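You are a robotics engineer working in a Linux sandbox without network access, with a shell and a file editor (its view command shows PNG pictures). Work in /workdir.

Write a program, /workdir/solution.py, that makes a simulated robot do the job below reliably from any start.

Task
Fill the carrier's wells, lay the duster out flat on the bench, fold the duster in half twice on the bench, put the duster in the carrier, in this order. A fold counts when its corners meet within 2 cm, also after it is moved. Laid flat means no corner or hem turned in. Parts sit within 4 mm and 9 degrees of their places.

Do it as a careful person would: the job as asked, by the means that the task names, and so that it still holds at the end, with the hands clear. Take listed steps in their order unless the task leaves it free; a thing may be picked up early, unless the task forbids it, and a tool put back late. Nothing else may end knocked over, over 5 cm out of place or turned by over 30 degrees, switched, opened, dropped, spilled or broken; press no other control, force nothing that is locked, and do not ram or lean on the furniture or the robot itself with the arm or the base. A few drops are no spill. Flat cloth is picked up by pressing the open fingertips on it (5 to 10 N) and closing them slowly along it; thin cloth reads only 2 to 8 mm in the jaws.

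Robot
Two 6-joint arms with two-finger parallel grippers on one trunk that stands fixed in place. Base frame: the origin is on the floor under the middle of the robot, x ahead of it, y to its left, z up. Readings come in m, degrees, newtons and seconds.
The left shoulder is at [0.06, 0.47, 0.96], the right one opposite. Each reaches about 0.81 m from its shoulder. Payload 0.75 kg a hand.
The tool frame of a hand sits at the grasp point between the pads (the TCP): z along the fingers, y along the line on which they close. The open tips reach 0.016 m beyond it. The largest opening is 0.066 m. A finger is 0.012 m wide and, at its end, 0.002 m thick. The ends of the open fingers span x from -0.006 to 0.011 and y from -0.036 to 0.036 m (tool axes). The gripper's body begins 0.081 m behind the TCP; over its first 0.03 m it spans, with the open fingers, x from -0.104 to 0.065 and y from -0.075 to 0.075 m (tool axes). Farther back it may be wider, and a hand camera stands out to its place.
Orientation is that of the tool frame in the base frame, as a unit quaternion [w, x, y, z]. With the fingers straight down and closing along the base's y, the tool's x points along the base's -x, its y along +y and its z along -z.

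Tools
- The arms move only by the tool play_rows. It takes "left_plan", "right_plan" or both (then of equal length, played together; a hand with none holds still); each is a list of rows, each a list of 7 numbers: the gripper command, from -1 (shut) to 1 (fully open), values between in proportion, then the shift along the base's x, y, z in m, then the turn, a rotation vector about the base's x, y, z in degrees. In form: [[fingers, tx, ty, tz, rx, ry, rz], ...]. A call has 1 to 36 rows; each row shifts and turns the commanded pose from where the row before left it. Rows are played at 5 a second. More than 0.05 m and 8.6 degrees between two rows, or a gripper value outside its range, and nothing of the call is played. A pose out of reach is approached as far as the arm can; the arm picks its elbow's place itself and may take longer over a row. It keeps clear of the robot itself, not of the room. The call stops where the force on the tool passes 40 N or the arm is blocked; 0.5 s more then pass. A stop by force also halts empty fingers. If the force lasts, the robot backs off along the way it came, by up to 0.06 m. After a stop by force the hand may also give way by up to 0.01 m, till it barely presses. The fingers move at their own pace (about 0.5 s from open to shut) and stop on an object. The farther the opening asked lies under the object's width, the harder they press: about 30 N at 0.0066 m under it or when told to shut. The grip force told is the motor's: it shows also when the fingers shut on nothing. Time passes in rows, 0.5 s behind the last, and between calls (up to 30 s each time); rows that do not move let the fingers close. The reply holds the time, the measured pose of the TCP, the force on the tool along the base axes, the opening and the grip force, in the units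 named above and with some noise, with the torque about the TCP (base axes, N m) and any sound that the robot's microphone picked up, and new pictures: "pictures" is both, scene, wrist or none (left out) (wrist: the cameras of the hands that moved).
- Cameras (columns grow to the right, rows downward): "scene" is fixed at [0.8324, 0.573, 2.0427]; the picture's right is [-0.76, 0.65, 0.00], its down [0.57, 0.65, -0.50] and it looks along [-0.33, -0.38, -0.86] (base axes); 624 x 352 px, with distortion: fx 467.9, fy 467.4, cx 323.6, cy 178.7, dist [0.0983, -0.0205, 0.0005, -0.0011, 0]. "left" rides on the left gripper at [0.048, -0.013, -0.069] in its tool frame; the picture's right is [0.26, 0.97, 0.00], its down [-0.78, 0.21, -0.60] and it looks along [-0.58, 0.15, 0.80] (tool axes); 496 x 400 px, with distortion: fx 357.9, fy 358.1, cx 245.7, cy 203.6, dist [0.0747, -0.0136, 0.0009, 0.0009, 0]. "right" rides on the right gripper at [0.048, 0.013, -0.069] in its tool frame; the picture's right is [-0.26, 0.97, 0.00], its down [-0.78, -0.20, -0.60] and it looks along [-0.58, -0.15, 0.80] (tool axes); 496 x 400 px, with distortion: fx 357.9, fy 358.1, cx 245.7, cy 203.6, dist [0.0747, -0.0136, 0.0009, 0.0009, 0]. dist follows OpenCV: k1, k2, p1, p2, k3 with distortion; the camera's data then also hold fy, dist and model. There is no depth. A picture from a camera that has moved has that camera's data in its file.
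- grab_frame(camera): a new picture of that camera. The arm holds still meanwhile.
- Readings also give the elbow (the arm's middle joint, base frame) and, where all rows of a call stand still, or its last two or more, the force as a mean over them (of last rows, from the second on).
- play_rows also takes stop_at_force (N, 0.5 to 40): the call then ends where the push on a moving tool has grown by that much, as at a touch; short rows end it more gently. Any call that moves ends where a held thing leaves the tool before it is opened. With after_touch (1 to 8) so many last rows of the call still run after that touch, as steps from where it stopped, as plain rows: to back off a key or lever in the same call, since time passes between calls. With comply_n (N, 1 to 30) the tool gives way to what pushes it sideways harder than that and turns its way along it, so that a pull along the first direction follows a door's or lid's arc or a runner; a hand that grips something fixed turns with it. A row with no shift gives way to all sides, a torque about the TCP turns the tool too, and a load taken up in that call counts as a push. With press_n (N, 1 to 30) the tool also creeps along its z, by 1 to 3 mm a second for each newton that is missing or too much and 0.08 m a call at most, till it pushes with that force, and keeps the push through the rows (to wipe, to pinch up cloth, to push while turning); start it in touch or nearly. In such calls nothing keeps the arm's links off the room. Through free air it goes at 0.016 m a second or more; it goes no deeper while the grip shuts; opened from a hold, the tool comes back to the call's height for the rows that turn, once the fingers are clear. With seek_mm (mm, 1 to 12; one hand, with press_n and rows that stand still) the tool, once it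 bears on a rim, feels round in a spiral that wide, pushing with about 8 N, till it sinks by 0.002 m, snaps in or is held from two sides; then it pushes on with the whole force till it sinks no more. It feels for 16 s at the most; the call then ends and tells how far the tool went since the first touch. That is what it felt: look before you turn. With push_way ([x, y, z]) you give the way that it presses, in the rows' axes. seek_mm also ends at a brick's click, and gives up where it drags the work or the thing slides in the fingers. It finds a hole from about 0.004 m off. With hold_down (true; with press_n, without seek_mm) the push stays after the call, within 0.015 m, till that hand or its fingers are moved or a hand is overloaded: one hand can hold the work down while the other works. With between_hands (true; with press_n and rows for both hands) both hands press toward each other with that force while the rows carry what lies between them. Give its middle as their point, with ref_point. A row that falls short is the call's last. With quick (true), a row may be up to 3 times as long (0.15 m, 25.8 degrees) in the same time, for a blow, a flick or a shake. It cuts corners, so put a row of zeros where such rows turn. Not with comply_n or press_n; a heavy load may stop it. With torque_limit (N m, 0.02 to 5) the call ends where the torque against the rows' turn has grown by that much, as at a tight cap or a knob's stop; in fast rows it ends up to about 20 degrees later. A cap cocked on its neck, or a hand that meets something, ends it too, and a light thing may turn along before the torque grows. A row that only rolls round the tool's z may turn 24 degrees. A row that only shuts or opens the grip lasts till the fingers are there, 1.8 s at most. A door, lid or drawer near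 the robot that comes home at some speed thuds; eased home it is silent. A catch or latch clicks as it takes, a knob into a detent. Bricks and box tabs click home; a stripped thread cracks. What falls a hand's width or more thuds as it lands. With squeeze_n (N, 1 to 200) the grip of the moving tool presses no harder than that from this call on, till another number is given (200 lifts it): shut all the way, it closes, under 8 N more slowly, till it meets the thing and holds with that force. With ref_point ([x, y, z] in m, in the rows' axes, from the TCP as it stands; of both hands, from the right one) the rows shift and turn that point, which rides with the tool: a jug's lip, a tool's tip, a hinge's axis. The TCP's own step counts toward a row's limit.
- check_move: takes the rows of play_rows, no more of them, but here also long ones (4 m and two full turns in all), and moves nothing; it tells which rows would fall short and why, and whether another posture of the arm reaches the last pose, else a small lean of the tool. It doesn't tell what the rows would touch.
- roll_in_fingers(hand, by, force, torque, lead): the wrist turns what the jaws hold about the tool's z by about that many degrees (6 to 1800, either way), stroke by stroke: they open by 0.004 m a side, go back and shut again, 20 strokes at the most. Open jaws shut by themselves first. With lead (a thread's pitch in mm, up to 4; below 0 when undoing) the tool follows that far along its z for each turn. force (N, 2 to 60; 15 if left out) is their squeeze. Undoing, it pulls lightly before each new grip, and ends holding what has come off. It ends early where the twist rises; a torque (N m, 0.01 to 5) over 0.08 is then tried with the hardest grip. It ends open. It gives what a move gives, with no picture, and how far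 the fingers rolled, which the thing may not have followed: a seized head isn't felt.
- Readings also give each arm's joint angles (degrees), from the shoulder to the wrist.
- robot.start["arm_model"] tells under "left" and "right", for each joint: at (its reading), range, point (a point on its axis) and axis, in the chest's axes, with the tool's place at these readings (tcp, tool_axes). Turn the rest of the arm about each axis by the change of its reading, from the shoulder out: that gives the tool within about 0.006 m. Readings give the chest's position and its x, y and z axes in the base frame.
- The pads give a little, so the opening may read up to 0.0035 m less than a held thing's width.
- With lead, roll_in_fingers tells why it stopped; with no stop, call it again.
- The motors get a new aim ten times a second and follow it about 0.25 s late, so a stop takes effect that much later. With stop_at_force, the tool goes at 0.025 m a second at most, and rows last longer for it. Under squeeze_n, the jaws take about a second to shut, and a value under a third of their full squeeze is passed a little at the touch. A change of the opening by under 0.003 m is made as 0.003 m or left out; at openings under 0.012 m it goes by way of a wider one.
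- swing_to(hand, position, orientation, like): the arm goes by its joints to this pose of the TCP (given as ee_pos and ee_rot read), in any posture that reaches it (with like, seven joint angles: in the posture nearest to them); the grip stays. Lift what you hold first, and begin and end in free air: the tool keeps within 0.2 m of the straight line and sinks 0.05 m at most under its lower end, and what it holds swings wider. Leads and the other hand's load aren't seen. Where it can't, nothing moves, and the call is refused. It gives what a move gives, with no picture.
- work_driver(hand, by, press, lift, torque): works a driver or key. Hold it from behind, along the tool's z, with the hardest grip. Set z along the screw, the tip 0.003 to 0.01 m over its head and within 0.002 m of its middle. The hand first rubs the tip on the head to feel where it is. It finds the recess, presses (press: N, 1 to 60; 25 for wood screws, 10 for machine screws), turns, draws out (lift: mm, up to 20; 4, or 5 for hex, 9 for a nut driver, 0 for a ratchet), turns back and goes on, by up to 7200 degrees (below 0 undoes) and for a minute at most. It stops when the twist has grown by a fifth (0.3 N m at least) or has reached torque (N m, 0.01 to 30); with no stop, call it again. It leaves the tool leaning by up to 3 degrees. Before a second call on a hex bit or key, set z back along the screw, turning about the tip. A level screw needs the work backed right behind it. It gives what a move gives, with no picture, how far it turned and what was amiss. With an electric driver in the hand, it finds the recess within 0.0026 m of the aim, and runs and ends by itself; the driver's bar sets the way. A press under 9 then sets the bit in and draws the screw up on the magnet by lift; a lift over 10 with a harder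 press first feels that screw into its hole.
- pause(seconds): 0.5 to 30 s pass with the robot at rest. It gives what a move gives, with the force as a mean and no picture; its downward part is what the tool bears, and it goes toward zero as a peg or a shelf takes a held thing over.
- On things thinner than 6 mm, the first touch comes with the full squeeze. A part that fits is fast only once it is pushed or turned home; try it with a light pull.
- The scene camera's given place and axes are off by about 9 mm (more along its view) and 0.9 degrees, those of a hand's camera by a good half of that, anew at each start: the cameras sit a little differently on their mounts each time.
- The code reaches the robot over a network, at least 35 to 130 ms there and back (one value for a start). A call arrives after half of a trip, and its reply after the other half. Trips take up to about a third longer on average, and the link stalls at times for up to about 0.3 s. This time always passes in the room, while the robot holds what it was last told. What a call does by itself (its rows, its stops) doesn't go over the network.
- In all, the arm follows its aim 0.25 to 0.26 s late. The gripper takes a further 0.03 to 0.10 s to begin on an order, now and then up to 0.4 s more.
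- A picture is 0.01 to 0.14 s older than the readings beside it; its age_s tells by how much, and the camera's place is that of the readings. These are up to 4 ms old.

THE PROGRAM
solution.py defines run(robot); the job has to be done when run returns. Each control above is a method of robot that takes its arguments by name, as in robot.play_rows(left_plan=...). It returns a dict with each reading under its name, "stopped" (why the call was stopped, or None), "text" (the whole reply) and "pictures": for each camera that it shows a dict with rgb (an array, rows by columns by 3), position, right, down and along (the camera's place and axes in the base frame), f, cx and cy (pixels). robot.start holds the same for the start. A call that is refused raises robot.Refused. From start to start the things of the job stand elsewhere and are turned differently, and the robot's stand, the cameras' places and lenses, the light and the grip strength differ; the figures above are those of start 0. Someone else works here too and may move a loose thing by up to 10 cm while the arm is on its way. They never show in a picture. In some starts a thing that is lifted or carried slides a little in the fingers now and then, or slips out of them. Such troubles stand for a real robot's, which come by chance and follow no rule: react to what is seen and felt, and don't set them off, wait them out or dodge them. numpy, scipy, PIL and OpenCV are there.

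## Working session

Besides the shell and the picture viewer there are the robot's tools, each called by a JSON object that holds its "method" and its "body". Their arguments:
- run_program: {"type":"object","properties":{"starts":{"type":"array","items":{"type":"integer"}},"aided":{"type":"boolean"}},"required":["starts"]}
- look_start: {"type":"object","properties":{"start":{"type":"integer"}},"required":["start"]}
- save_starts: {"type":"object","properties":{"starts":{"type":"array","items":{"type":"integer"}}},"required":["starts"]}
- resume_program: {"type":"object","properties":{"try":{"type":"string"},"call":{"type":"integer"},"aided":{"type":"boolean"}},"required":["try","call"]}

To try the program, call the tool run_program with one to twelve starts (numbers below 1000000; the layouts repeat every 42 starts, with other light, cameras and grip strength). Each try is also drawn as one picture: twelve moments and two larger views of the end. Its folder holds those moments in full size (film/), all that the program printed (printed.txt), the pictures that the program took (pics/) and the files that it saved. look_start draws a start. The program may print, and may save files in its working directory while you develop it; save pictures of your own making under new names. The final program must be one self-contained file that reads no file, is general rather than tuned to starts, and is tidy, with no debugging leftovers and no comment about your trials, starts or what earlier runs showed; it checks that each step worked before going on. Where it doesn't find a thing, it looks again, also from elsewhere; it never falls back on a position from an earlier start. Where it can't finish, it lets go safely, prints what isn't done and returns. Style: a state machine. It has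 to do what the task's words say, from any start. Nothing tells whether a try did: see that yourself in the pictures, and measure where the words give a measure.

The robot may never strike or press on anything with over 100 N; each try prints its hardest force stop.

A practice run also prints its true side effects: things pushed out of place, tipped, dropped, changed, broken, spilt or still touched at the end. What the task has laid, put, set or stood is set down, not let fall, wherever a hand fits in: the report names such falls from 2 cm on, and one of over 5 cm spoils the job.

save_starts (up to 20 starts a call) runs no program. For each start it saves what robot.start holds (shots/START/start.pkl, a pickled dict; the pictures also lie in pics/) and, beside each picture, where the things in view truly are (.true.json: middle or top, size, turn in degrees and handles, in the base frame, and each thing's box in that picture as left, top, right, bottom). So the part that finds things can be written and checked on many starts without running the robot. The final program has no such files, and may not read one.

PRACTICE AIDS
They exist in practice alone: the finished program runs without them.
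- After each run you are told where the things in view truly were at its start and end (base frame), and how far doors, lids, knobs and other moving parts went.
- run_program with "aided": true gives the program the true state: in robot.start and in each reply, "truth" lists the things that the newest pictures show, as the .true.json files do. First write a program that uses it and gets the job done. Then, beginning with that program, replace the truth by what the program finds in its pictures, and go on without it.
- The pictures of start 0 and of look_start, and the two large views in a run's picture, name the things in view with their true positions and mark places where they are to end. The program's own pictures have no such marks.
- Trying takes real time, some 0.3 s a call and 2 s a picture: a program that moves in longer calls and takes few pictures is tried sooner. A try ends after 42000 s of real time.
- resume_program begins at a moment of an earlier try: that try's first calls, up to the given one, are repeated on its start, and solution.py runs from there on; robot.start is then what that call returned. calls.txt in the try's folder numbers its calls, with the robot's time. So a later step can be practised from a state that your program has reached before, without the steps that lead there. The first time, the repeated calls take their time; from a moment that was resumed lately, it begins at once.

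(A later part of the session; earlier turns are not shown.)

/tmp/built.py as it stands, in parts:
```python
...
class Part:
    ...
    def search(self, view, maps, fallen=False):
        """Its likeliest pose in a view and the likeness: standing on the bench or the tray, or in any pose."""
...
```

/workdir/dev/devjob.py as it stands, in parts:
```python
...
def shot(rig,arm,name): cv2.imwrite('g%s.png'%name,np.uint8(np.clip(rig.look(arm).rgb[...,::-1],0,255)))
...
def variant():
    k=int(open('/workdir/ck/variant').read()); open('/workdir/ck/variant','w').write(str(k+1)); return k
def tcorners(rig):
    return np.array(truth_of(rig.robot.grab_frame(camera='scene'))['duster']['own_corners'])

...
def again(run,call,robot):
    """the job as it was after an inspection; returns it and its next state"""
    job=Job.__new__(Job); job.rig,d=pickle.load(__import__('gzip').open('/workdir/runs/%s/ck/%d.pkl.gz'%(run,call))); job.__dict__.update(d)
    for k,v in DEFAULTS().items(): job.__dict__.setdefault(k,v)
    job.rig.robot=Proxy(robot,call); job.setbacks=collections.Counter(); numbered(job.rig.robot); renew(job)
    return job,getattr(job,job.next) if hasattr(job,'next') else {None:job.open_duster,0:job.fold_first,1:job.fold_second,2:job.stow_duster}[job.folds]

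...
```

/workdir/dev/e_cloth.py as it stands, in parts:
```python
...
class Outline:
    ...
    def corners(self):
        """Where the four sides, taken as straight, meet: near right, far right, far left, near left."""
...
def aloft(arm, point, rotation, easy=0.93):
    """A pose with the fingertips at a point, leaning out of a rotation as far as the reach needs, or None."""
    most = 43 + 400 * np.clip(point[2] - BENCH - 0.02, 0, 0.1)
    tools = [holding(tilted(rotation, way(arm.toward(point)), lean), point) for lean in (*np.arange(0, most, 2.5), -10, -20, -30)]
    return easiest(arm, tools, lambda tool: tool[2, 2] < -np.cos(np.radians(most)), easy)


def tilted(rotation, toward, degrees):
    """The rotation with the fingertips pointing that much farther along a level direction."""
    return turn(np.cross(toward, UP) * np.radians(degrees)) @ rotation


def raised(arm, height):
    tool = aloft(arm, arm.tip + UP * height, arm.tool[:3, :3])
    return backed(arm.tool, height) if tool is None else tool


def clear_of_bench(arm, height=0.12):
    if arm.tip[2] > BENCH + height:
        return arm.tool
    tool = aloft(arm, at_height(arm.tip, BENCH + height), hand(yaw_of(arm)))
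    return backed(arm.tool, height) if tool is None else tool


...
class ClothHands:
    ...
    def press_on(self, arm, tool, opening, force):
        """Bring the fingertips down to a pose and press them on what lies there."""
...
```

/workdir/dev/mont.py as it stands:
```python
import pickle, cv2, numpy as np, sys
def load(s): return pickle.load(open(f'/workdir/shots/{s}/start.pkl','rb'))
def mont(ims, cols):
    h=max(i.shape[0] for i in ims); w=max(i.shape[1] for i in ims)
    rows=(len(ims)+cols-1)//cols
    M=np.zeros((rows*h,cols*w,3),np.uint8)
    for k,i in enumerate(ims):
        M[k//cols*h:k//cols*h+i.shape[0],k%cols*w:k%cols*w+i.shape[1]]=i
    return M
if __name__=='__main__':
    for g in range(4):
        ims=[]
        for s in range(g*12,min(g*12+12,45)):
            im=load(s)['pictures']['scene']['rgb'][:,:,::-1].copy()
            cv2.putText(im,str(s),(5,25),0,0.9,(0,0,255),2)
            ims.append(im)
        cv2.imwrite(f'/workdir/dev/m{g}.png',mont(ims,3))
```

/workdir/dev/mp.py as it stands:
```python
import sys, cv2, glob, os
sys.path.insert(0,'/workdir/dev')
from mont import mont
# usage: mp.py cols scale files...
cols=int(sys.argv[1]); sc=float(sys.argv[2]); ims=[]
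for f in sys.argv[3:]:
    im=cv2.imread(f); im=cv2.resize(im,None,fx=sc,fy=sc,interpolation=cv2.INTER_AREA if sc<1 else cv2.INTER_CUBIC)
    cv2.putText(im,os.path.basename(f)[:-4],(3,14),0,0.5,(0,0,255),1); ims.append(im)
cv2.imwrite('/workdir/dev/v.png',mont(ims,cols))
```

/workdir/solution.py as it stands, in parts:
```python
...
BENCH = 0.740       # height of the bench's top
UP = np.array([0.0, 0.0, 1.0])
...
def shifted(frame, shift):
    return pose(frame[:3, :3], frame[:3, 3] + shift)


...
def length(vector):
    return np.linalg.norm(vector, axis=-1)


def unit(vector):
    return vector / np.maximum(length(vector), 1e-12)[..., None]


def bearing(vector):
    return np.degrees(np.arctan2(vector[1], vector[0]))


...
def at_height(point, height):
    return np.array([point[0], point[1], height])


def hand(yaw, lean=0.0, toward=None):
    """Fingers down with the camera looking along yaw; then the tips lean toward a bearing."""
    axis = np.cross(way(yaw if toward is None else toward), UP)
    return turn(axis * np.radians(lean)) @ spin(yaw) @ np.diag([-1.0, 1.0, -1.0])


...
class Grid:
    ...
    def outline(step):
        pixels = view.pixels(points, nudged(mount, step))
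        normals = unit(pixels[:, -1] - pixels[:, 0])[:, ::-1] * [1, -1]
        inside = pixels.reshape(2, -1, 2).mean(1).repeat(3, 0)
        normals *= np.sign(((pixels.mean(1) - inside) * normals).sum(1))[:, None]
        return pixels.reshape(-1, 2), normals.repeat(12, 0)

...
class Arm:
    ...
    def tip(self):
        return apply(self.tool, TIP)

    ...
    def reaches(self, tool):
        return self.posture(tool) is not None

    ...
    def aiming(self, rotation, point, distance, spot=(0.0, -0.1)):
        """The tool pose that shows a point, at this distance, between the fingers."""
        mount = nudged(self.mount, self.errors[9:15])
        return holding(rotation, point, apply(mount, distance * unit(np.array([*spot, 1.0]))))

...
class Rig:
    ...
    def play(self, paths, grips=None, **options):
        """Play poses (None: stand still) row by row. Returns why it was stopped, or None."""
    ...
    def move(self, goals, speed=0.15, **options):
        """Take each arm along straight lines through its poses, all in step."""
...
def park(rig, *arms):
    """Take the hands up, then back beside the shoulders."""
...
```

```bash
cd /workdir/runs; for s in 163 168 170 167 169; do echo == $s; cat 229_start$s/printed.txt; done; cd ../dev; cat t89.py; ls ../runs/229_start160 ../runs/229_start160/film; ls ../runs/229_start160/pics | grep png | sort -n | tail -32 | tr '\n' ' '
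```

```text
== 163
place_part: the fuse pack slipped out of the fingers
fold_second: the fingers got no good hold of the duster
fold_first: the duster's lower half does not lie straight
fold_second: the fingers got no good hold of the duster
open_duster: a place on the duster is out of reach
open_duster: the fingers got no hold of the duster
open_duster: the duster's corner is no longer where it was seen
open_duster: the duster's corner is no longer where it was seen
fold_second: the fingers got no good hold of the duster
fold_second: the fingers got no good hold of the duster
Not done: the duster is not folded twice; the duster is not in the carrier.
== 168
open_duster: a place on the duster is out of reach
fold_first: the duster's lower half does not lie straight
fold_second: the fingers got no good hold of the duster
fold_first: the fingers got no hold of the duster
fold_first: the duster's lower half does not lie straight
fold_first: the duster's lower half does not lie straight
fold_first: the duster's lower half does not lie straight
fold_first: the duster's lower half does not lie straight
open_duster: a place on the duster is out of reach
fold_first: the duster's lower half does not lie straight
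fold_first: the duster's corner is no longer where it was seen
Not done: the duster is not folded twice; the duster is not in the carrier.
== 170
fold_second: the fingers got no good hold of the duster
fold_second: the fingers got no good hold of the duster
fold_second: the fingers got no good hold of the duster
fold_second: a layer of the duster stayed behind
fold_second: the fingers got no good hold of the duster
fold_second: the fingers got no good hold of the duster
Done.
== 167
stow_duster: the finger did not get under the duster
stow_duster: the finger did not get under the duster
stow_duster: the finger did not get under the duster
stow_duster: the finger did not get under the duster
stow_duster: the finger did not get under the duster
Done.
== 169
place_part: the heat paste slipped out of the fingers
take_part: the heat paste is no longer where it was seen
take_part: the heat paste is no longer where it was seen
Done.
# all survey pictures of some tries, a row or two each
import sys,glob,cv2,numpy as np,os
rows=[]; N=int(sys.argv[1]); S=1600//N
for r in sys.argv[2:]:
    r,*cut=r.split(':'); ims=[]
    for f in sorted(glob.glob('/workdir/runs/%s/top_*.png'%r.replace('_','_start')))[slice(*map(int,cut)) if cut else slice(None)]:
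        im=cv2.resize(cv2.imread(f),(S,S),interpolation=cv2.INTER_AREA); cv2.putText(im,r[4:]+':'+os.path.basename(f)[5:-4],(2,12),0,0.4,(0,0,255),1); ims.append(im)
    ims+=[ims[0]*0]*(-len(ims)%N); rows+=[np.hstack(ims[i:i+N]) for i in range(0,len(ims),N)]
cv2.imwrite('v.png',np.vstack(rows))
../runs/229_start160:
calls.txt
film
film.png
outl
pics
printed.txt
replay.txt
solution.py
top_0235_None.png
top_0244_None.png
top_0285_None.png
top_0288_None.png
top_0337_None.png
top_0380_None.png
top_0395_None.png
top_0406_None.png
top_0416_None.png
top_0425_None.png
top_0442_None.png
top_0454_None.png
top_0457_None.png
top_0498_None.png
top_0547_None.png
top_0592_None.png
top_0602_None.png
top_0613_None.png
top_0621_None.png
top_0635_None.png
top_0655_2.png

../runs/229_start160/film:
00_0s.png
01_38s.png
02_78s.png
03_127s.png
04_182s.png
05_253s.png
06_342s.png
07_471s.png
08_612s.png
09_753s.png
10_883s.png
11_981s.png
522_left.png 543_left.png 545_left.png 547_left.png 551_right.png 559_left.png 574_right.png 575_left.png 577_right.png 579_right.png 588_left.png 590_left.png 592_left.png 594_left.png 596_left.png 598_left.png 600_left.png 602_right.png 611_left.png 613_right.png 621_left.png 623_left.png 625_left.png 633_left.png 635_left.png 638_left.png 640_left.png 643_right.png 655_right.png 657_right.png 659_right.png 661_right.png 
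```

```bash
cd /workdir/dev; R=../runs; f() { ls $R/229_start$1/pics/*left.png | awk -F/ '{print $NF, $0}' | sort -n | tail -2 | head -1 | cut -d' ' -f2; }; g() { ls $R/229_start$1/pics/*right.png | awk -F/ '{print $NF, $0}' | sort -n | tail -$2 | head -1 | cut -d' ' -f2; }; python3 mp.py 4 0.8 $(f 159) $(f 160) $(f 164) $(f 170) $(f 161) $(f 162) $(f 165) $(f 166)
```

```text
(no output)
```

View /workdir/dev/v.png

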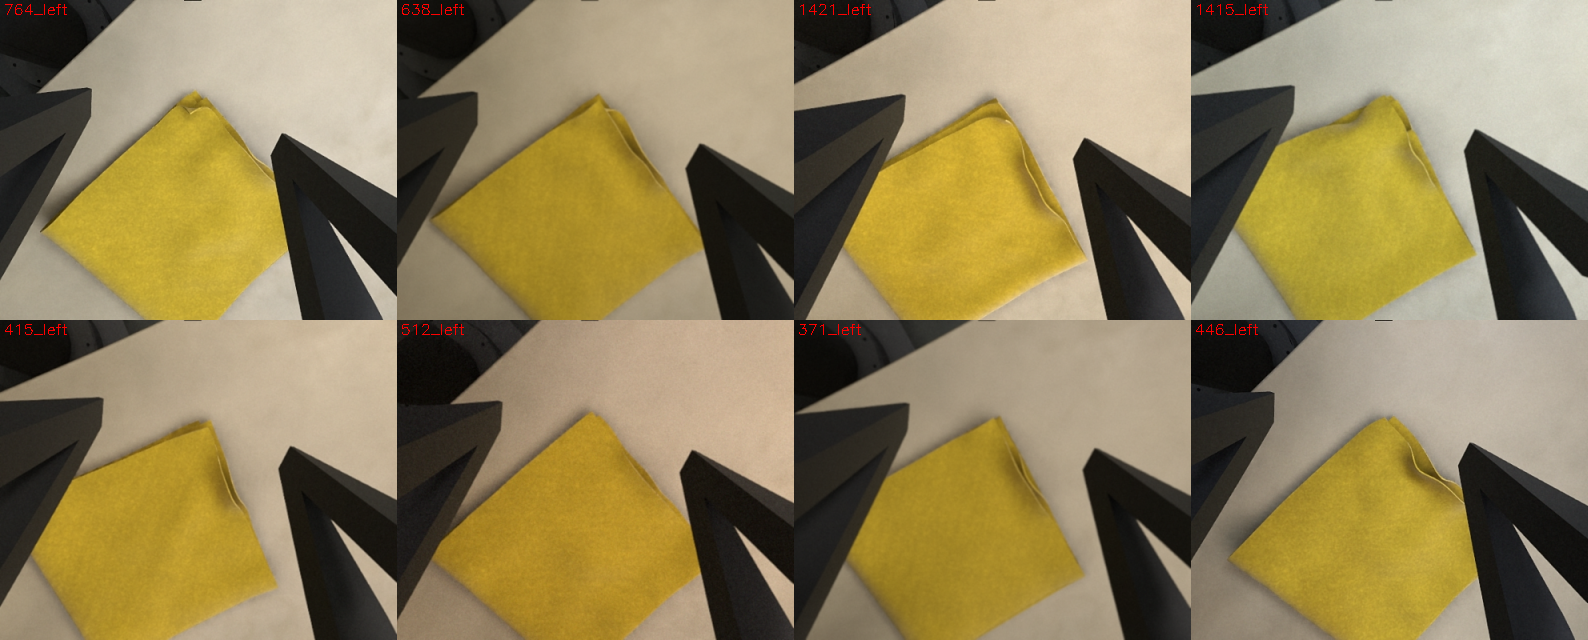

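```bash
cd /workdir/runs; for r in 220 224 227 228; do echo == $r; grep -n "again(" ${r}_start155/solution.py; done; cat 228_start155/solution.py; grep -n "STATE\|TRUE" 219_start155/log.txt | cut -c1-170 | head -40
```

```text
== 220
27:    job,st=again('219_start155',467,robot); h=job.hands; rig=job.rig
== 224
27:    job,st=again('219_start155',467,robot); h=job.hands; rig=job.rig
== 227
6:    job,st=again('219_start155',467,robot); h=job.hands; rig=job.rig
== 228
6:    job,st=again('219_start155',467,robot); h=job.hands; rig=job.rig; arm=rig.right
import sys; sys.path.insert(0,'/workdir/dev')
from devjob import *
import e_cloth
@guarded
def run(robot):
    job,st=again('219_start155',467,robot); h=job.hands; rig=job.rig; arm=rig.right
    V=variant(); style,last=[(Pinch(0.03,1.0,6),0.0),(Pinch(0.036,1.0,3),0.0),(Pinch(0.036,1.0,3),0.012)][V]
    park(rig,rig.left); c=job.outline.corners()
    along=unit(c[1]-c[0]); inward=np.cross(UP,along)
    p=h.edge_point(rig.right,c[0],along,inward,SIDE/4)
    tool=over_hem(rig.right,p,inward,h.solids,style)
    h.press_on(arm, tool, style.opening, 7)
    widths = np.r_[np.arange(style.opening, max(last,0.006), -0.005), last, last]
    tools = [pinching(tool, inward, style, max(width, 0.004)) for width in widths]
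    rows = [np.r_[order(width), step[3:], 0, 0, 0].tolist() for width, step in zip(widths[1:], map(gap, tools, tools[1:]))]
    rig.take(rig.robot.play_rows(**{arm.side + "_plan": rows}, press_n=7, push_way=DOWN))
    print('w',arm.width,file=sys.__stdout__); arm.grip=order(last); shot(rig,arm,'p')
    rig.play({arm:[shifted(arm.tool,UP*0.004),None,None]},{arm:order(0.025)})
    rig.move({arm:clear_of_bench(arm)})
    c=tcorners(rig); print('pairs',(length(c[:,None]-c).max()*1e3).round(),file=sys.__stdout__)
    job.outline=survey(rig,job.outline.middle); draw(rig,job.outline,'mid')
    h.stow_packet(job.outline.corners())
    c=tcorners(rig); print('pairs',(length(c[:,None]-c).max()*1e3).round(),file=sys.__stdout__)
    draw(rig,survey(rig,apply(job.carrier,COMPARTMENT)),'end')
80:313    TRUE open 0.24 top 0.809 pairs(01 12 23 30 02 13) [ 90. 210. 160. 117. 156. 206.] z [ 1. 21.  1.  2.]
81:313 STATE folds None open_duster t=515
85:323    TRUE open 0.32 top 0.802 pairs(01 12 23 30 02 13) [ 90. 155. 303. 147. 212. 229.] z [ 1. 20.  1.  2.]
86:323 STATE folds None open_duster t=536
112:377    TRUE open 0.97 top 0.757 pairs(01 12 23 30 02 13) [335. 316. 319. 333. 458. 463.] z [1. 1. 1. 5.]
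113:377 STATE folds 0 fold_first t=625
150:425    TRUE open 0.52 top 0.758 pairs(01 12 23 30 02 13) [323.  22. 334.  13. 339. 318.] z [10.  3.  7.  1.]
151:425 STATE folds 1 fold_second t=700
166:453    TRUE open 0.27 top 0.764 pairs(01 12 23 30 02 13) [16.  8. 19. 11. 18. 17.] z [ 7. 15. 19.  1.]
167:453 STATE folds 2 stow_duster t=750
174:467    TRUE open 0.27 top 0.764 pairs(01 12 23 30 02 13) [16.  8. 19. 11. 18. 17.] z [ 7. 15. 19.  1.]
175:467 STATE folds 2 stow_duster t=773
185:488    TRUE open 0.27 top 0.764 pairs(01 12 23 30 02 13) [16.  7. 18. 12. 18. 16.] z [ 7. 15. 19.  1.]
186:488 STATE folds 2 stow_duster t=814
196:509    TRUE open 0.26 top 0.764 pairs(01 12 23 30 02 13) [16.  7. 19. 12. 18. 17.] z [ 7. 15. 19.  1.]
197:509 STATE folds 2 stow_duster t=855
207:528    TRUE open 0.26 top 0.763 pairs(01 12 23 30 02 13) [16.  7. 19. 12. 18. 17.] z [ 7. 15. 19.  1.]
208:528 STATE folds 2 stow_duster t=895
218:547    TRUE open 0.26 top 0.763 pairs(01 12 23 30 02 13) [16.  8. 19. 11. 18. 17.] z [ 7. 15. 19.  1.]
219:547 STATE folds 2 stow_duster t=934
226:561    TRUE open 0.25 top 0.763 pairs(01 12 23 30 02 13) [16.  7. 19. 12. 18. 17.] z [ 7. 15. 19.  1.]
227:561 STATE folds 2 stow_duster t=956
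237:582    TRUE open 0.27 top 0.763 pairs(01 12 23 30 02 13) [17.  8. 19. 12. 19. 17.] z [ 7. 15. 19.  1.]
238:582 STATE folds 2 unfold_duster t=998
244:597    TRUE open 0.43 top 0.805 pairs(01 12 23 30 02 13) [ 38. 328. 221. 161. 355. 151.] z [12. 10.  5. 20.]
245:597 STATE folds None open_duster t=1033
265:630    TRUE open 0.3 top 0.788 pairs(01 12 23 30 02 13) [125. 221. 203. 178. 300.  54.] z [ 7. 10. 14. 19.]
266:630 STATE folds None open_duster t=1091
270:640    TRUE open 0.31 top 0.787 pairs(01 12 23 30 02 13) [128. 221. 244. 139. 349.  83.] z [ 7.  9. 14. 39.]
271:640 STATE folds None open_duster t=1110
```

```bash
cd /workdir/runs; for d in $(ls -d 2[01][0-9]_* 19[0-9]_*); do [ -f $d/log.txt ] && grep -H "TRUE" $d/log.txt | awk -v d=$d '{print}' ; done | python3 -c "
import sys,re
for l in sys.stdin:
    m=re.search(r'^(\S+)/log.txt: *(\d+).*open (\S+) top (\S+) .*\) \[(.*?)\] z \[(.*?)\]',l)
    if not m: continue
    p=[float(x) for x in m.group(5).split()]; z=[float(x) for x in m.group(6).split()]
    if max(p)<35 or (min(p)>315): print(m.group(1),m.group(2),'flat' if min(p)>300 else 'PACK %d'%max(p),z)
" | awk '{print}' > /tmp/z.txt; wc -l /tmp/z.txt; grep PACK /tmp/z.txt | tail -50
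```

```text
178 /tmp/z.txt
215_start118 311 PACK 21 [1.0, 22.0, 3.0, 3.0]
215_start119 199 PACK 18 [3.0, 11.0, 7.0, 1.0]
215_start119 304 PACK 15 [1.0, 15.0, 3.0, 2.0]
215_start120 170 PACK 25 [1.0, 11.0, 11.0, 1.0]
215_start121 198 PACK 27 [7.0, 1.0, 4.0, 1.0]
215_start121 321 PACK 14 [2.0, 15.0, 6.0, 4.0]
217_start127 324 PACK 28 [1.0, 14.0, 24.0, 1.0]
217_start129 162 PACK 20 [1.0, 1.0, 15.0, 1.0]
217_start130 213 PACK 19 [4.0, 15.0, 16.0, 1.0]
217_start131 217 PACK 18 [7.0, 15.0, 18.0, 1.0]
217_start132 234 PACK 14 [2.0, 13.0, 12.0, 1.0]
217_start133 211 PACK 19 [3.0, 11.0, 18.0, 1.0]
217_start134 253 PACK 10 [2.0, 3.0, 5.0, 1.0]
217_start135 253 PACK 9 [1.0, 10.0, 4.0, 2.0]
217_start136 165 PACK 16 [15.0, 15.0, 15.0, 1.0]
217_start136 327 PACK 12 [3.0, 10.0, 5.0, 4.0]
217_start137 415 PACK 18 [1.0, 17.0, 5.0, 5.0]
219_start144 346 PACK 13 [2.0, 13.0, 13.0, 1.0]
219_start144 358 PACK 13 [2.0, 13.0, 13.0, 1.0]
219_start144 378 PACK 13 [7.0, 16.0, 17.0, 5.0]
219_start146 418 PACK 20 [1.0, 14.0, 18.0, 1.0]
219_start146 523 PACK 13 [1.0, 12.0, 3.0, 2.0]
219_start146 535 PACK 13 [1.0, 12.0, 3.0, 2.0]
219_start146 557 PACK 12 [5.0, 16.0, 8.0, 6.0]
219_start149 508 PACK 17 [1.0, 17.0, 2.0, 2.0]
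219_start149 520 PACK 17 [1.0, 17.0, 2.0, 2.0]
219_start149 542 PACK 16 [5.0, 21.0, 7.0, 6.0]
219_start150 444 PACK 19 [2.0, 15.0, 5.0, 1.0]
219_start151 329 PACK 12 [3.0, 4.0, 8.0, 1.0]
219_start151 343 PACK 12 [2.0, 4.0, 7.0, 1.0]
219_start151 363 PACK 10 [7.0, 9.0, 9.0, 5.0]
219_start152 400 PACK 16 [3.0, 9.0, 11.0, 1.0]
219_start152 414 PACK 16 [3.0, 9.0, 10.0, 1.0]
219_start152 430 PACK 18 [9.0, 13.0, 13.0, 5.0]
219_start154 382 PACK 19 [2.0, 1.0, 15.0, 1.0]
219_start154 396 PACK 19 [2.0, 1.0, 15.0, 1.0]
219_start154 418 PACK 17 [7.0, 6.0, 15.0, 5.0]
219_start155 453 PACK 19 [7.0, 15.0, 19.0, 1.0]
219_start155 467 PACK 19 [7.0, 15.0, 19.0, 1.0]
219_start155 488 PACK 18 [7.0, 15.0, 19.0, 1.0]
219_start155 509 PACK 19 [7.0, 15.0, 19.0, 1.0]
219_start155 528 PACK 19 [7.0, 15.0, 19.0, 1.0]
219_start155 547 PACK 19 [7.0, 15.0, 19.0, 1.0]
219_start155 561 PACK 19 [7.0, 15.0, 19.0, 1.0]
219_start155 582 PACK 19 [7.0, 15.0, 19.0, 1.0]
219_start156 351 PACK 15 [2.0, 4.0, 16.0, 1.0]
219_start156 365 PACK 12 [2.0, 4.0, 13.0, 1.0]
219_start156 385 PACK 7 [7.0, 9.0, 12.0, 5.0]
219_start157 704 PACK 24 [2.0, 6.0, 21.0, 1.0]
219_start158 639 PACK 12 [4.0, 9.0, 10.0, 13.0]
```

```bash
cd /workdir/dev; head -2 ../runs/228_start155/calls.txt; tail -1 ../runs/228_start155/calls.txt; echo 0 > ../ck/variant; cat > x_iron.py <<'E'
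import sys; sys.path.insert(0,'/workdir/dev')
from devjob import *
import e_cloth
def say(rig,w):
    c=tcorners(rig); print(w,'max %.0f'%(length(c[:,None]-c).max()*1e3),*((c-at_height(c[3],BENCH))*1e3).round().astype(int),file=sys.__stdout__); return c
def side(rig,arm,p,name):
    T=[t for t in (arm.aiming(hand(yaw,lean),p,0.17,(0.0,-0.25)) for lean in (15,5,-5) for yaw in (-80,-60,-40)) if arm.reaches(t) and t[0,3]>0.24]
    rig.move({arm:[clear_of_bench(arm,0.08),T[0]]},speed=0.25,grips={arm:1}); shot(rig,arm,name)
@guarded
def run(robot):
    job,st=again('219_start155',467,robot); h=job.hands; rig=job.rig; arm=rig.left
    park(rig,rig.right); q=job.outline.corners(); d=unit(q[1]-q[3]); c=say(rig,'start'); side(rig,arm,c[3],'a')
    for inset,force in ((0.003,7),(0.012,7),(0.022,15),(0.032,15)):
        top=at_height(c[c[:,2].argmax()],BENCH+0.004)
        h.press_on(arm,aloft(arm,top+inset*d,hand(bearing(d)+90-180)),0,force)
        rig.move({arm:raised(arm,0.05)},speed=0.1); c=say(rig,'pressed %.3f'%inset)
    side(rig,arm,c[3],'b')
E
cp x_iron.py ../solution.py
```

```text
1 3.0 s play_rows
2 3.1 s grab_frame
501 838.4 s play_rows
```

{"method": "resume_program", "body": {"try": "219_start155", "call": 467, "aided": true}}

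```text
start 155: the program ran to its end; ended at 808 s after 29 calls; force stops 0; side effects: none; picture: runs/231_start155/film.png
truly, at the start (base frame, m): screen spray middle [0.61, -0.368, 0.796], turned -87.0 degrees; contact cleaner middle [0.604, -0.238, 0.791], turned -87.0 degrees; dusting brush middle [0.598, -0.113, 0.784], turned -87.0 degrees; heat paste middle [0.613, -0.432, 0.767], turned -87.0 degrees; solder dispenser middle [0.607, -0.303, 0.775], turned -87.0 degrees; fuse pack middle [0.601, -0.173, 0.77], turned -87.0 degrees; duster middle [0.489, 0.191, 0.761], its own corners [[0.463, 0.197, 0.741], [0.411, 0.126, 0.761], [0.616, 0.169, 0.741], [0.522, 0.298, 0.742]], 24% lying open; bench top [0.59, -0.177, 0.74], turned -88.0 degrees; carrier top [0.403, -0.198, 0.744], turned -88.0 degrees; house-call carrier middle [0.405, -0.263, 0.757], turned -88.0 degrees; long steel tray middle [0.606, -0.273, 0.746], turned -87.0 degrees
truly, at the end (base frame, m): screen spray middle [0.473, -0.341, 0.796], turned -37.0 degrees; contact cleaner middle [0.475, -0.405, 0.791], turned -96.0 degrees; dusting brush middle [0.404, -0.343, 0.784], turned -157.0 degrees; heat paste middle [0.405, -0.406, 0.767], turned -97.0 degrees; solder dispenser middle [0.333, -0.345, 0.775], turned -85.0 degrees; fuse pack middle [0.336, -0.408, 0.77], turned 91.0 degrees; duster middle [0.392, 0.124, 0.744], its own corners [[0.317, 0.205, 0.742], [0.311, 0.196, 0.749], [0.307, 0.194, 0.75], [0.309, 0.197, 0.741]], 26% lying open; bench top [0.59, -0.177, 0.74], turned -88.0 degrees; carrier top [0.398, -0.199, 0.744], turned -89.0 degrees; folded blue t-shirt middle [0.492, -0.665, 0.769], turned -87.0 degrees; folded blue t-shirt middle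 [0.499, -0.672, 0.749], turned -90.0 degrees; house-call carrier middle [0.399, -0.264, 0.757], turned -89.0 degrees
468 start max 19 [7 6 7] [ 6 -8 15] [ 0 -5 19] [0 0 1]
476 pressed 0.003 max 16 [8 8 2] [2 0 8] [-2 -3  9] [0 0 1]
482 pressed 0.012 max 16 [8 7 2] [ 2 -1  8] [-2 -4  9] [0 0 1]
488 pressed 0.022 max 16 [7 7 2] [ 2 -1  9] [-2 -4 10] [0 0 1]
494 pressed 0.032 max 17 [8 8 2] [ 2 -1  9] [-2 -3 10] [0 0 1]
```

```bash
cd /workdir/dev; python3 mp.py 2 1.2 ../runs/231_start155/ga.png ../runs/231_start155/gb.png
```

```text
(no output)
```

View /workdir/dev/v.png

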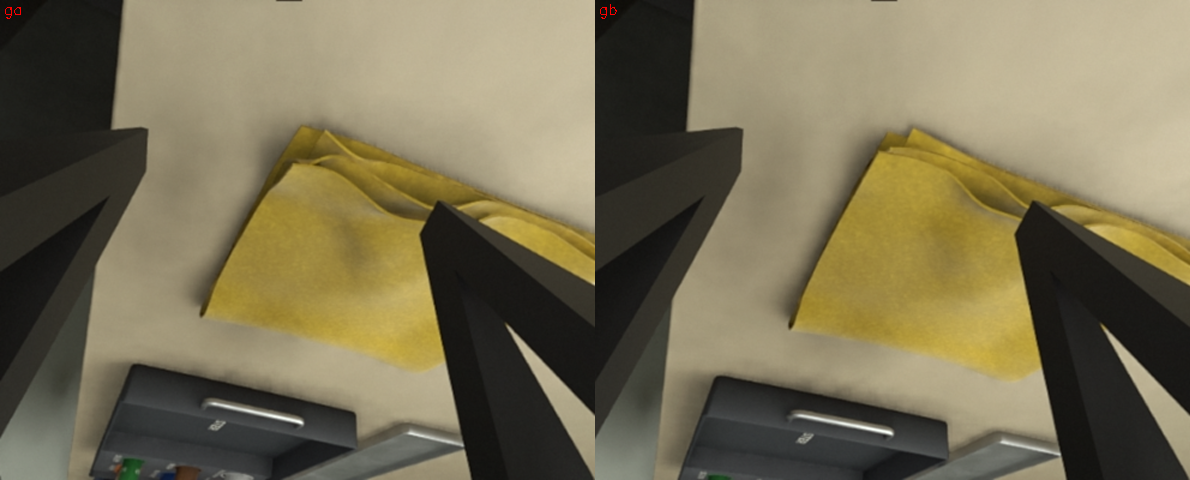

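```bash
cd /workdir/dev; echo 0 > ../ck/variant; cat > x_iron.py <<'E'
import sys; sys.path.insert(0,'/workdir/dev')
from devjob import *
import e_cloth
def say(rig,w):
    c=tcorners(rig); print(w,'max %.0f'%(length(c[:,None]-c).max()*1e3),(c[3,:2]*1e3).round(),*((c-at_height(c[3],BENCH))*1e3).round().astype(int),'t=%.0f'%rig.reply['time'],file=sys.__stdout__); return c
def side(rig,arm,p,name):
    T=[t for t in (arm.aiming(hand(yaw,lean),p,0.17,(0.0,-0.25)) for lean in (15,5,-5) for yaw in (-80,-60,-40)) if arm.reaches(t) and t[0,3]>0.24]
    rig.move({arm:[clear_of_bench(arm,0.08),T[0]]},speed=0.25,grips={arm:1}); shot(rig,arm,name)
@guarded
def run(robot):
    job,st=again('219_start155',467,robot); h=job.hands; rig=job.rig; arm=rig.left; V=variant()
    park(rig,rig.right); q=job.outline.corners(); d=unit(q[1]-q[3]); c=say(rig,'start')
    if V==0:
        for lift in (0.005,0.003,0.0015):
            h.press_on(arm,aloft(arm,q[3]+0.045*d+UP*0.004,tilted(hand(bearing(d)-90),d,20)),0,3); z=arm.tip[2]
            T=shifted(arm.tool,UP*lift); rig.move({arm:[T,shifted(T,-0.05*d)]},speed=0.05); dz=arm.tip[2]-z
            rig.move({arm:raised(arm,0.05)},speed=0.1); c=say(rig,'swept %.4f (%.4f, z %.4f)'%(lift,dz,z-BENCH))
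    if V==1:
        h.press_on(arm,aloft(arm,q[3]+0.03*d+UP*0.004,tilted(hand(bearing(d)-90),d,20)),0,4); T=arm.tool
        for k in (1,2,3):
            rig.move({arm:[shifted(T,UP*0.008-(k-1)*0.008*d),shifted(T,UP*0.008-k*0.008*d),shifted(T,-UP*0.003-k*0.008*d)]},speed=0.04); rig.play({arm:[None]*2})
        rig.move({arm:raised(arm,0.05)},speed=0.1); c=say(rig,'patted')
    side(rig,arm,c[3],'b')
E
cp x_iron.py ../solution.py
```

```text
(no output)
```

{"method": "resume_program", "body": {"try": "219_start155", "call": 467, "aided": true}}

```text
start 155: the program ran to its end; ended at 805 s after 24 calls; force stops 0; side effects: none; picture: runs/232_start155/film.png
truly, at the start (base frame, m): screen spray middle [0.61, -0.368, 0.796], turned -87.0 degrees; contact cleaner middle [0.604, -0.238, 0.791], turned -87.0 degrees; dusting brush middle [0.598, -0.113, 0.784], turned -87.0 degrees; heat paste middle [0.613, -0.432, 0.767], turned -87.0 degrees; solder dispenser middle [0.607, -0.303, 0.775], turned -87.0 degrees; fuse pack middle [0.601, -0.173, 0.77], turned -87.0 degrees; duster middle [0.489, 0.191, 0.761], its own corners [[0.463, 0.197, 0.741], [0.411, 0.126, 0.761], [0.616, 0.169, 0.741], [0.522, 0.298, 0.742]], 24% lying open; bench top [0.59, -0.177, 0.74], turned -88.0 degrees; carrier top [0.403, -0.198, 0.744], turned -88.0 degrees; house-call carrier middle [0.405, -0.263, 0.757], turned -88.0 degrees; long steel tray middle [0.606, -0.273, 0.746], turned -87.0 degrees
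truly, at the end (base frame, m): screen spray middle [0.473, -0.341, 0.796], turned -37.0 degrees; contact cleaner middle [0.475, -0.405, 0.791], turned -96.0 degrees; dusting brush middle [0.404, -0.343, 0.784], turned -157.0 degrees; heat paste middle [0.405, -0.406, 0.767], turned -97.0 degrees; solder dispenser middle [0.333, -0.345, 0.775], turned -85.0 degrees; fuse pack middle [0.336, -0.408, 0.77], turned 91.0 degrees; duster middle [0.388, 0.127, 0.744], its own corners [[0.313, 0.207, 0.742], [0.307, 0.2, 0.75], [0.305, 0.198, 0.751], [0.306, 0.201, 0.741]], 27% lying open; bench top [0.59, -0.177, 0.74], turned -88.0 degrees; carrier top [0.398, -0.199, 0.744], turned -89.0 degrees; folded blue t-shirt middle [0.492, -0.665, 0.769], turned -87.0 degrees; folded blue t-shirt middle [0.499, -0.672, 0.749], turned -90.0 degrees; house-call carrier middle [0.399, -0.264, 0.757], turned -89.0 degrees
468 start max 19 [306. 201.] [7 6 7] [ 6 -8 15] [ 0 -5 19] [0 0 1] t=773
475 swept 0.0050 (0.0063, z 0.0041) max 16 [306. 201.] [7 6 3] [ 2 -2 11] [-1 -4 13] [0 0 1] t=784
482 swept 0.0030 (0.0038, z 0.0049) max 15 [306. 201.] [7 6 2] [ 1 -1 10] [-1 -3 11] [0 0 1] t=793
489 swept 0.0015 (0.0053, z 0.0042) max 15 [306. 201.] [7 6 2] [ 1 -1 10] [-1 -3 11] [0 0 1] t=801
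```

{"method": "resume_program", "body": {"try": "219_start155", "call": 467, "aided": true}}

```text
start 155: the program ran to its end; ended at 795 s after 15 calls; force stops 0; side effects: none; picture: runs/233_start155/film.png
truly, at the start (base frame, m): screen spray middle [0.61, -0.368, 0.796], turned -87.0 degrees; contact cleaner middle [0.604, -0.238, 0.791], turned -87.0 degrees; dusting brush middle [0.598, -0.113, 0.784], turned -87.0 degrees; heat paste middle [0.613, -0.432, 0.767], turned -87.0 degrees; solder dispenser middle [0.607, -0.303, 0.775], turned -87.0 degrees; fuse pack middle [0.601, -0.173, 0.77], turned -87.0 degrees; duster middle [0.489, 0.191, 0.761], its own corners [[0.463, 0.197, 0.741], [0.411, 0.126, 0.761], [0.616, 0.169, 0.741], [0.522, 0.298, 0.742]], 24% lying open; bench top [0.59, -0.177, 0.74], turned -88.0 degrees; carrier top [0.403, -0.198, 0.744], turned -88.0 degrees; house-call carrier middle [0.405, -0.263, 0.757], turned -88.0 degrees; long steel tray middle [0.606, -0.273, 0.746], turned -87.0 degrees
truly, at the end (base frame, m): screen spray middle [0.473, -0.341, 0.796], turned -37.0 degrees; contact cleaner middle [0.475, -0.405, 0.791], turned -96.0 degrees; dusting brush middle [0.404, -0.343, 0.784], turned -157.0 degrees; heat paste middle [0.405, -0.406, 0.767], turned -97.0 degrees; solder dispenser middle [0.333, -0.345, 0.775], turned -85.0 degrees; fuse pack middle [0.336, -0.408, 0.77], turned 91.0 degrees; duster middle [0.388, 0.127, 0.744], its own corners [[0.313, 0.208, 0.742], [0.307, 0.2, 0.748], [0.303, 0.199, 0.75], [0.306, 0.201, 0.741]], 27% lying open; bench top [0.59, -0.177, 0.74], turned -88.0 degrees; carrier top [0.398, -0.199, 0.744], turned -89.0 degrees; folded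 blue t-shirt middle [0.492, -0.665, 0.769], turned -87.0 degrees; folded blue t-shirt middle [0.499, -0.672, 0.749], turned -90.0 degrees; house-call carrier middle [0.399, -0.264, 0.757], turned -89.0 degrees
468 start max 19 [306. 201.] [7 6 7] [ 6 -8 15] [ 0 -5 19] [0 0 1] t=773
480 patted max 16 [306. 201.] [7 7 2] [ 1 -1  8] [-3 -2 10] [0 0 1] t=791
```

```bash
cd /workdir/dev; cat t96.py | head -30; python3 t89.py 10 229_170 229_163 229_168 229_164; python3 -c "
import cv2; print(cv2.imread('v.png').shape)"
```

```text
# decisions against truth
import sys,glob,re
for d in sorted(glob.glob('/workdir/runs/%s_start*'%sys.argv[1])):
    S=[]; last=None
    for l in open(d+'/log.txt'):
        if 'SHAPE' in l: S=[]; shape=l
        if 'SPREAD' in l: S.append(l.split()[-1])
        if 'TRUE open' in l: t=l
        if 'STATE' in l:
            a=float(shape.split()[3])/0.335**2; P=[int(float(x)) for x in re.search(r'\) \[(.*?)\]',t)[1].split()]; Z=re.search(r'z \[(.*?)\]',t)[1].replace('.','').split()
            kind='packet' if max(P)<60 else 'strip' if sorted(P)[1]<60 and .47<a<.56 else None
            row=(kind,l.split()[4])
            if kind and row!=last: print(d[-3:],l.split()[0],kind,'true',max(P) if kind=='packet' else sorted(P)[:2],'z',*Z,'seen',*S,l.split()[4])
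            last=row
(4320, 1600, 3)
```

```bash
cd /workdir/dev; python3 t89.py 12 229_170 229_163
```

```text
(no output)
```

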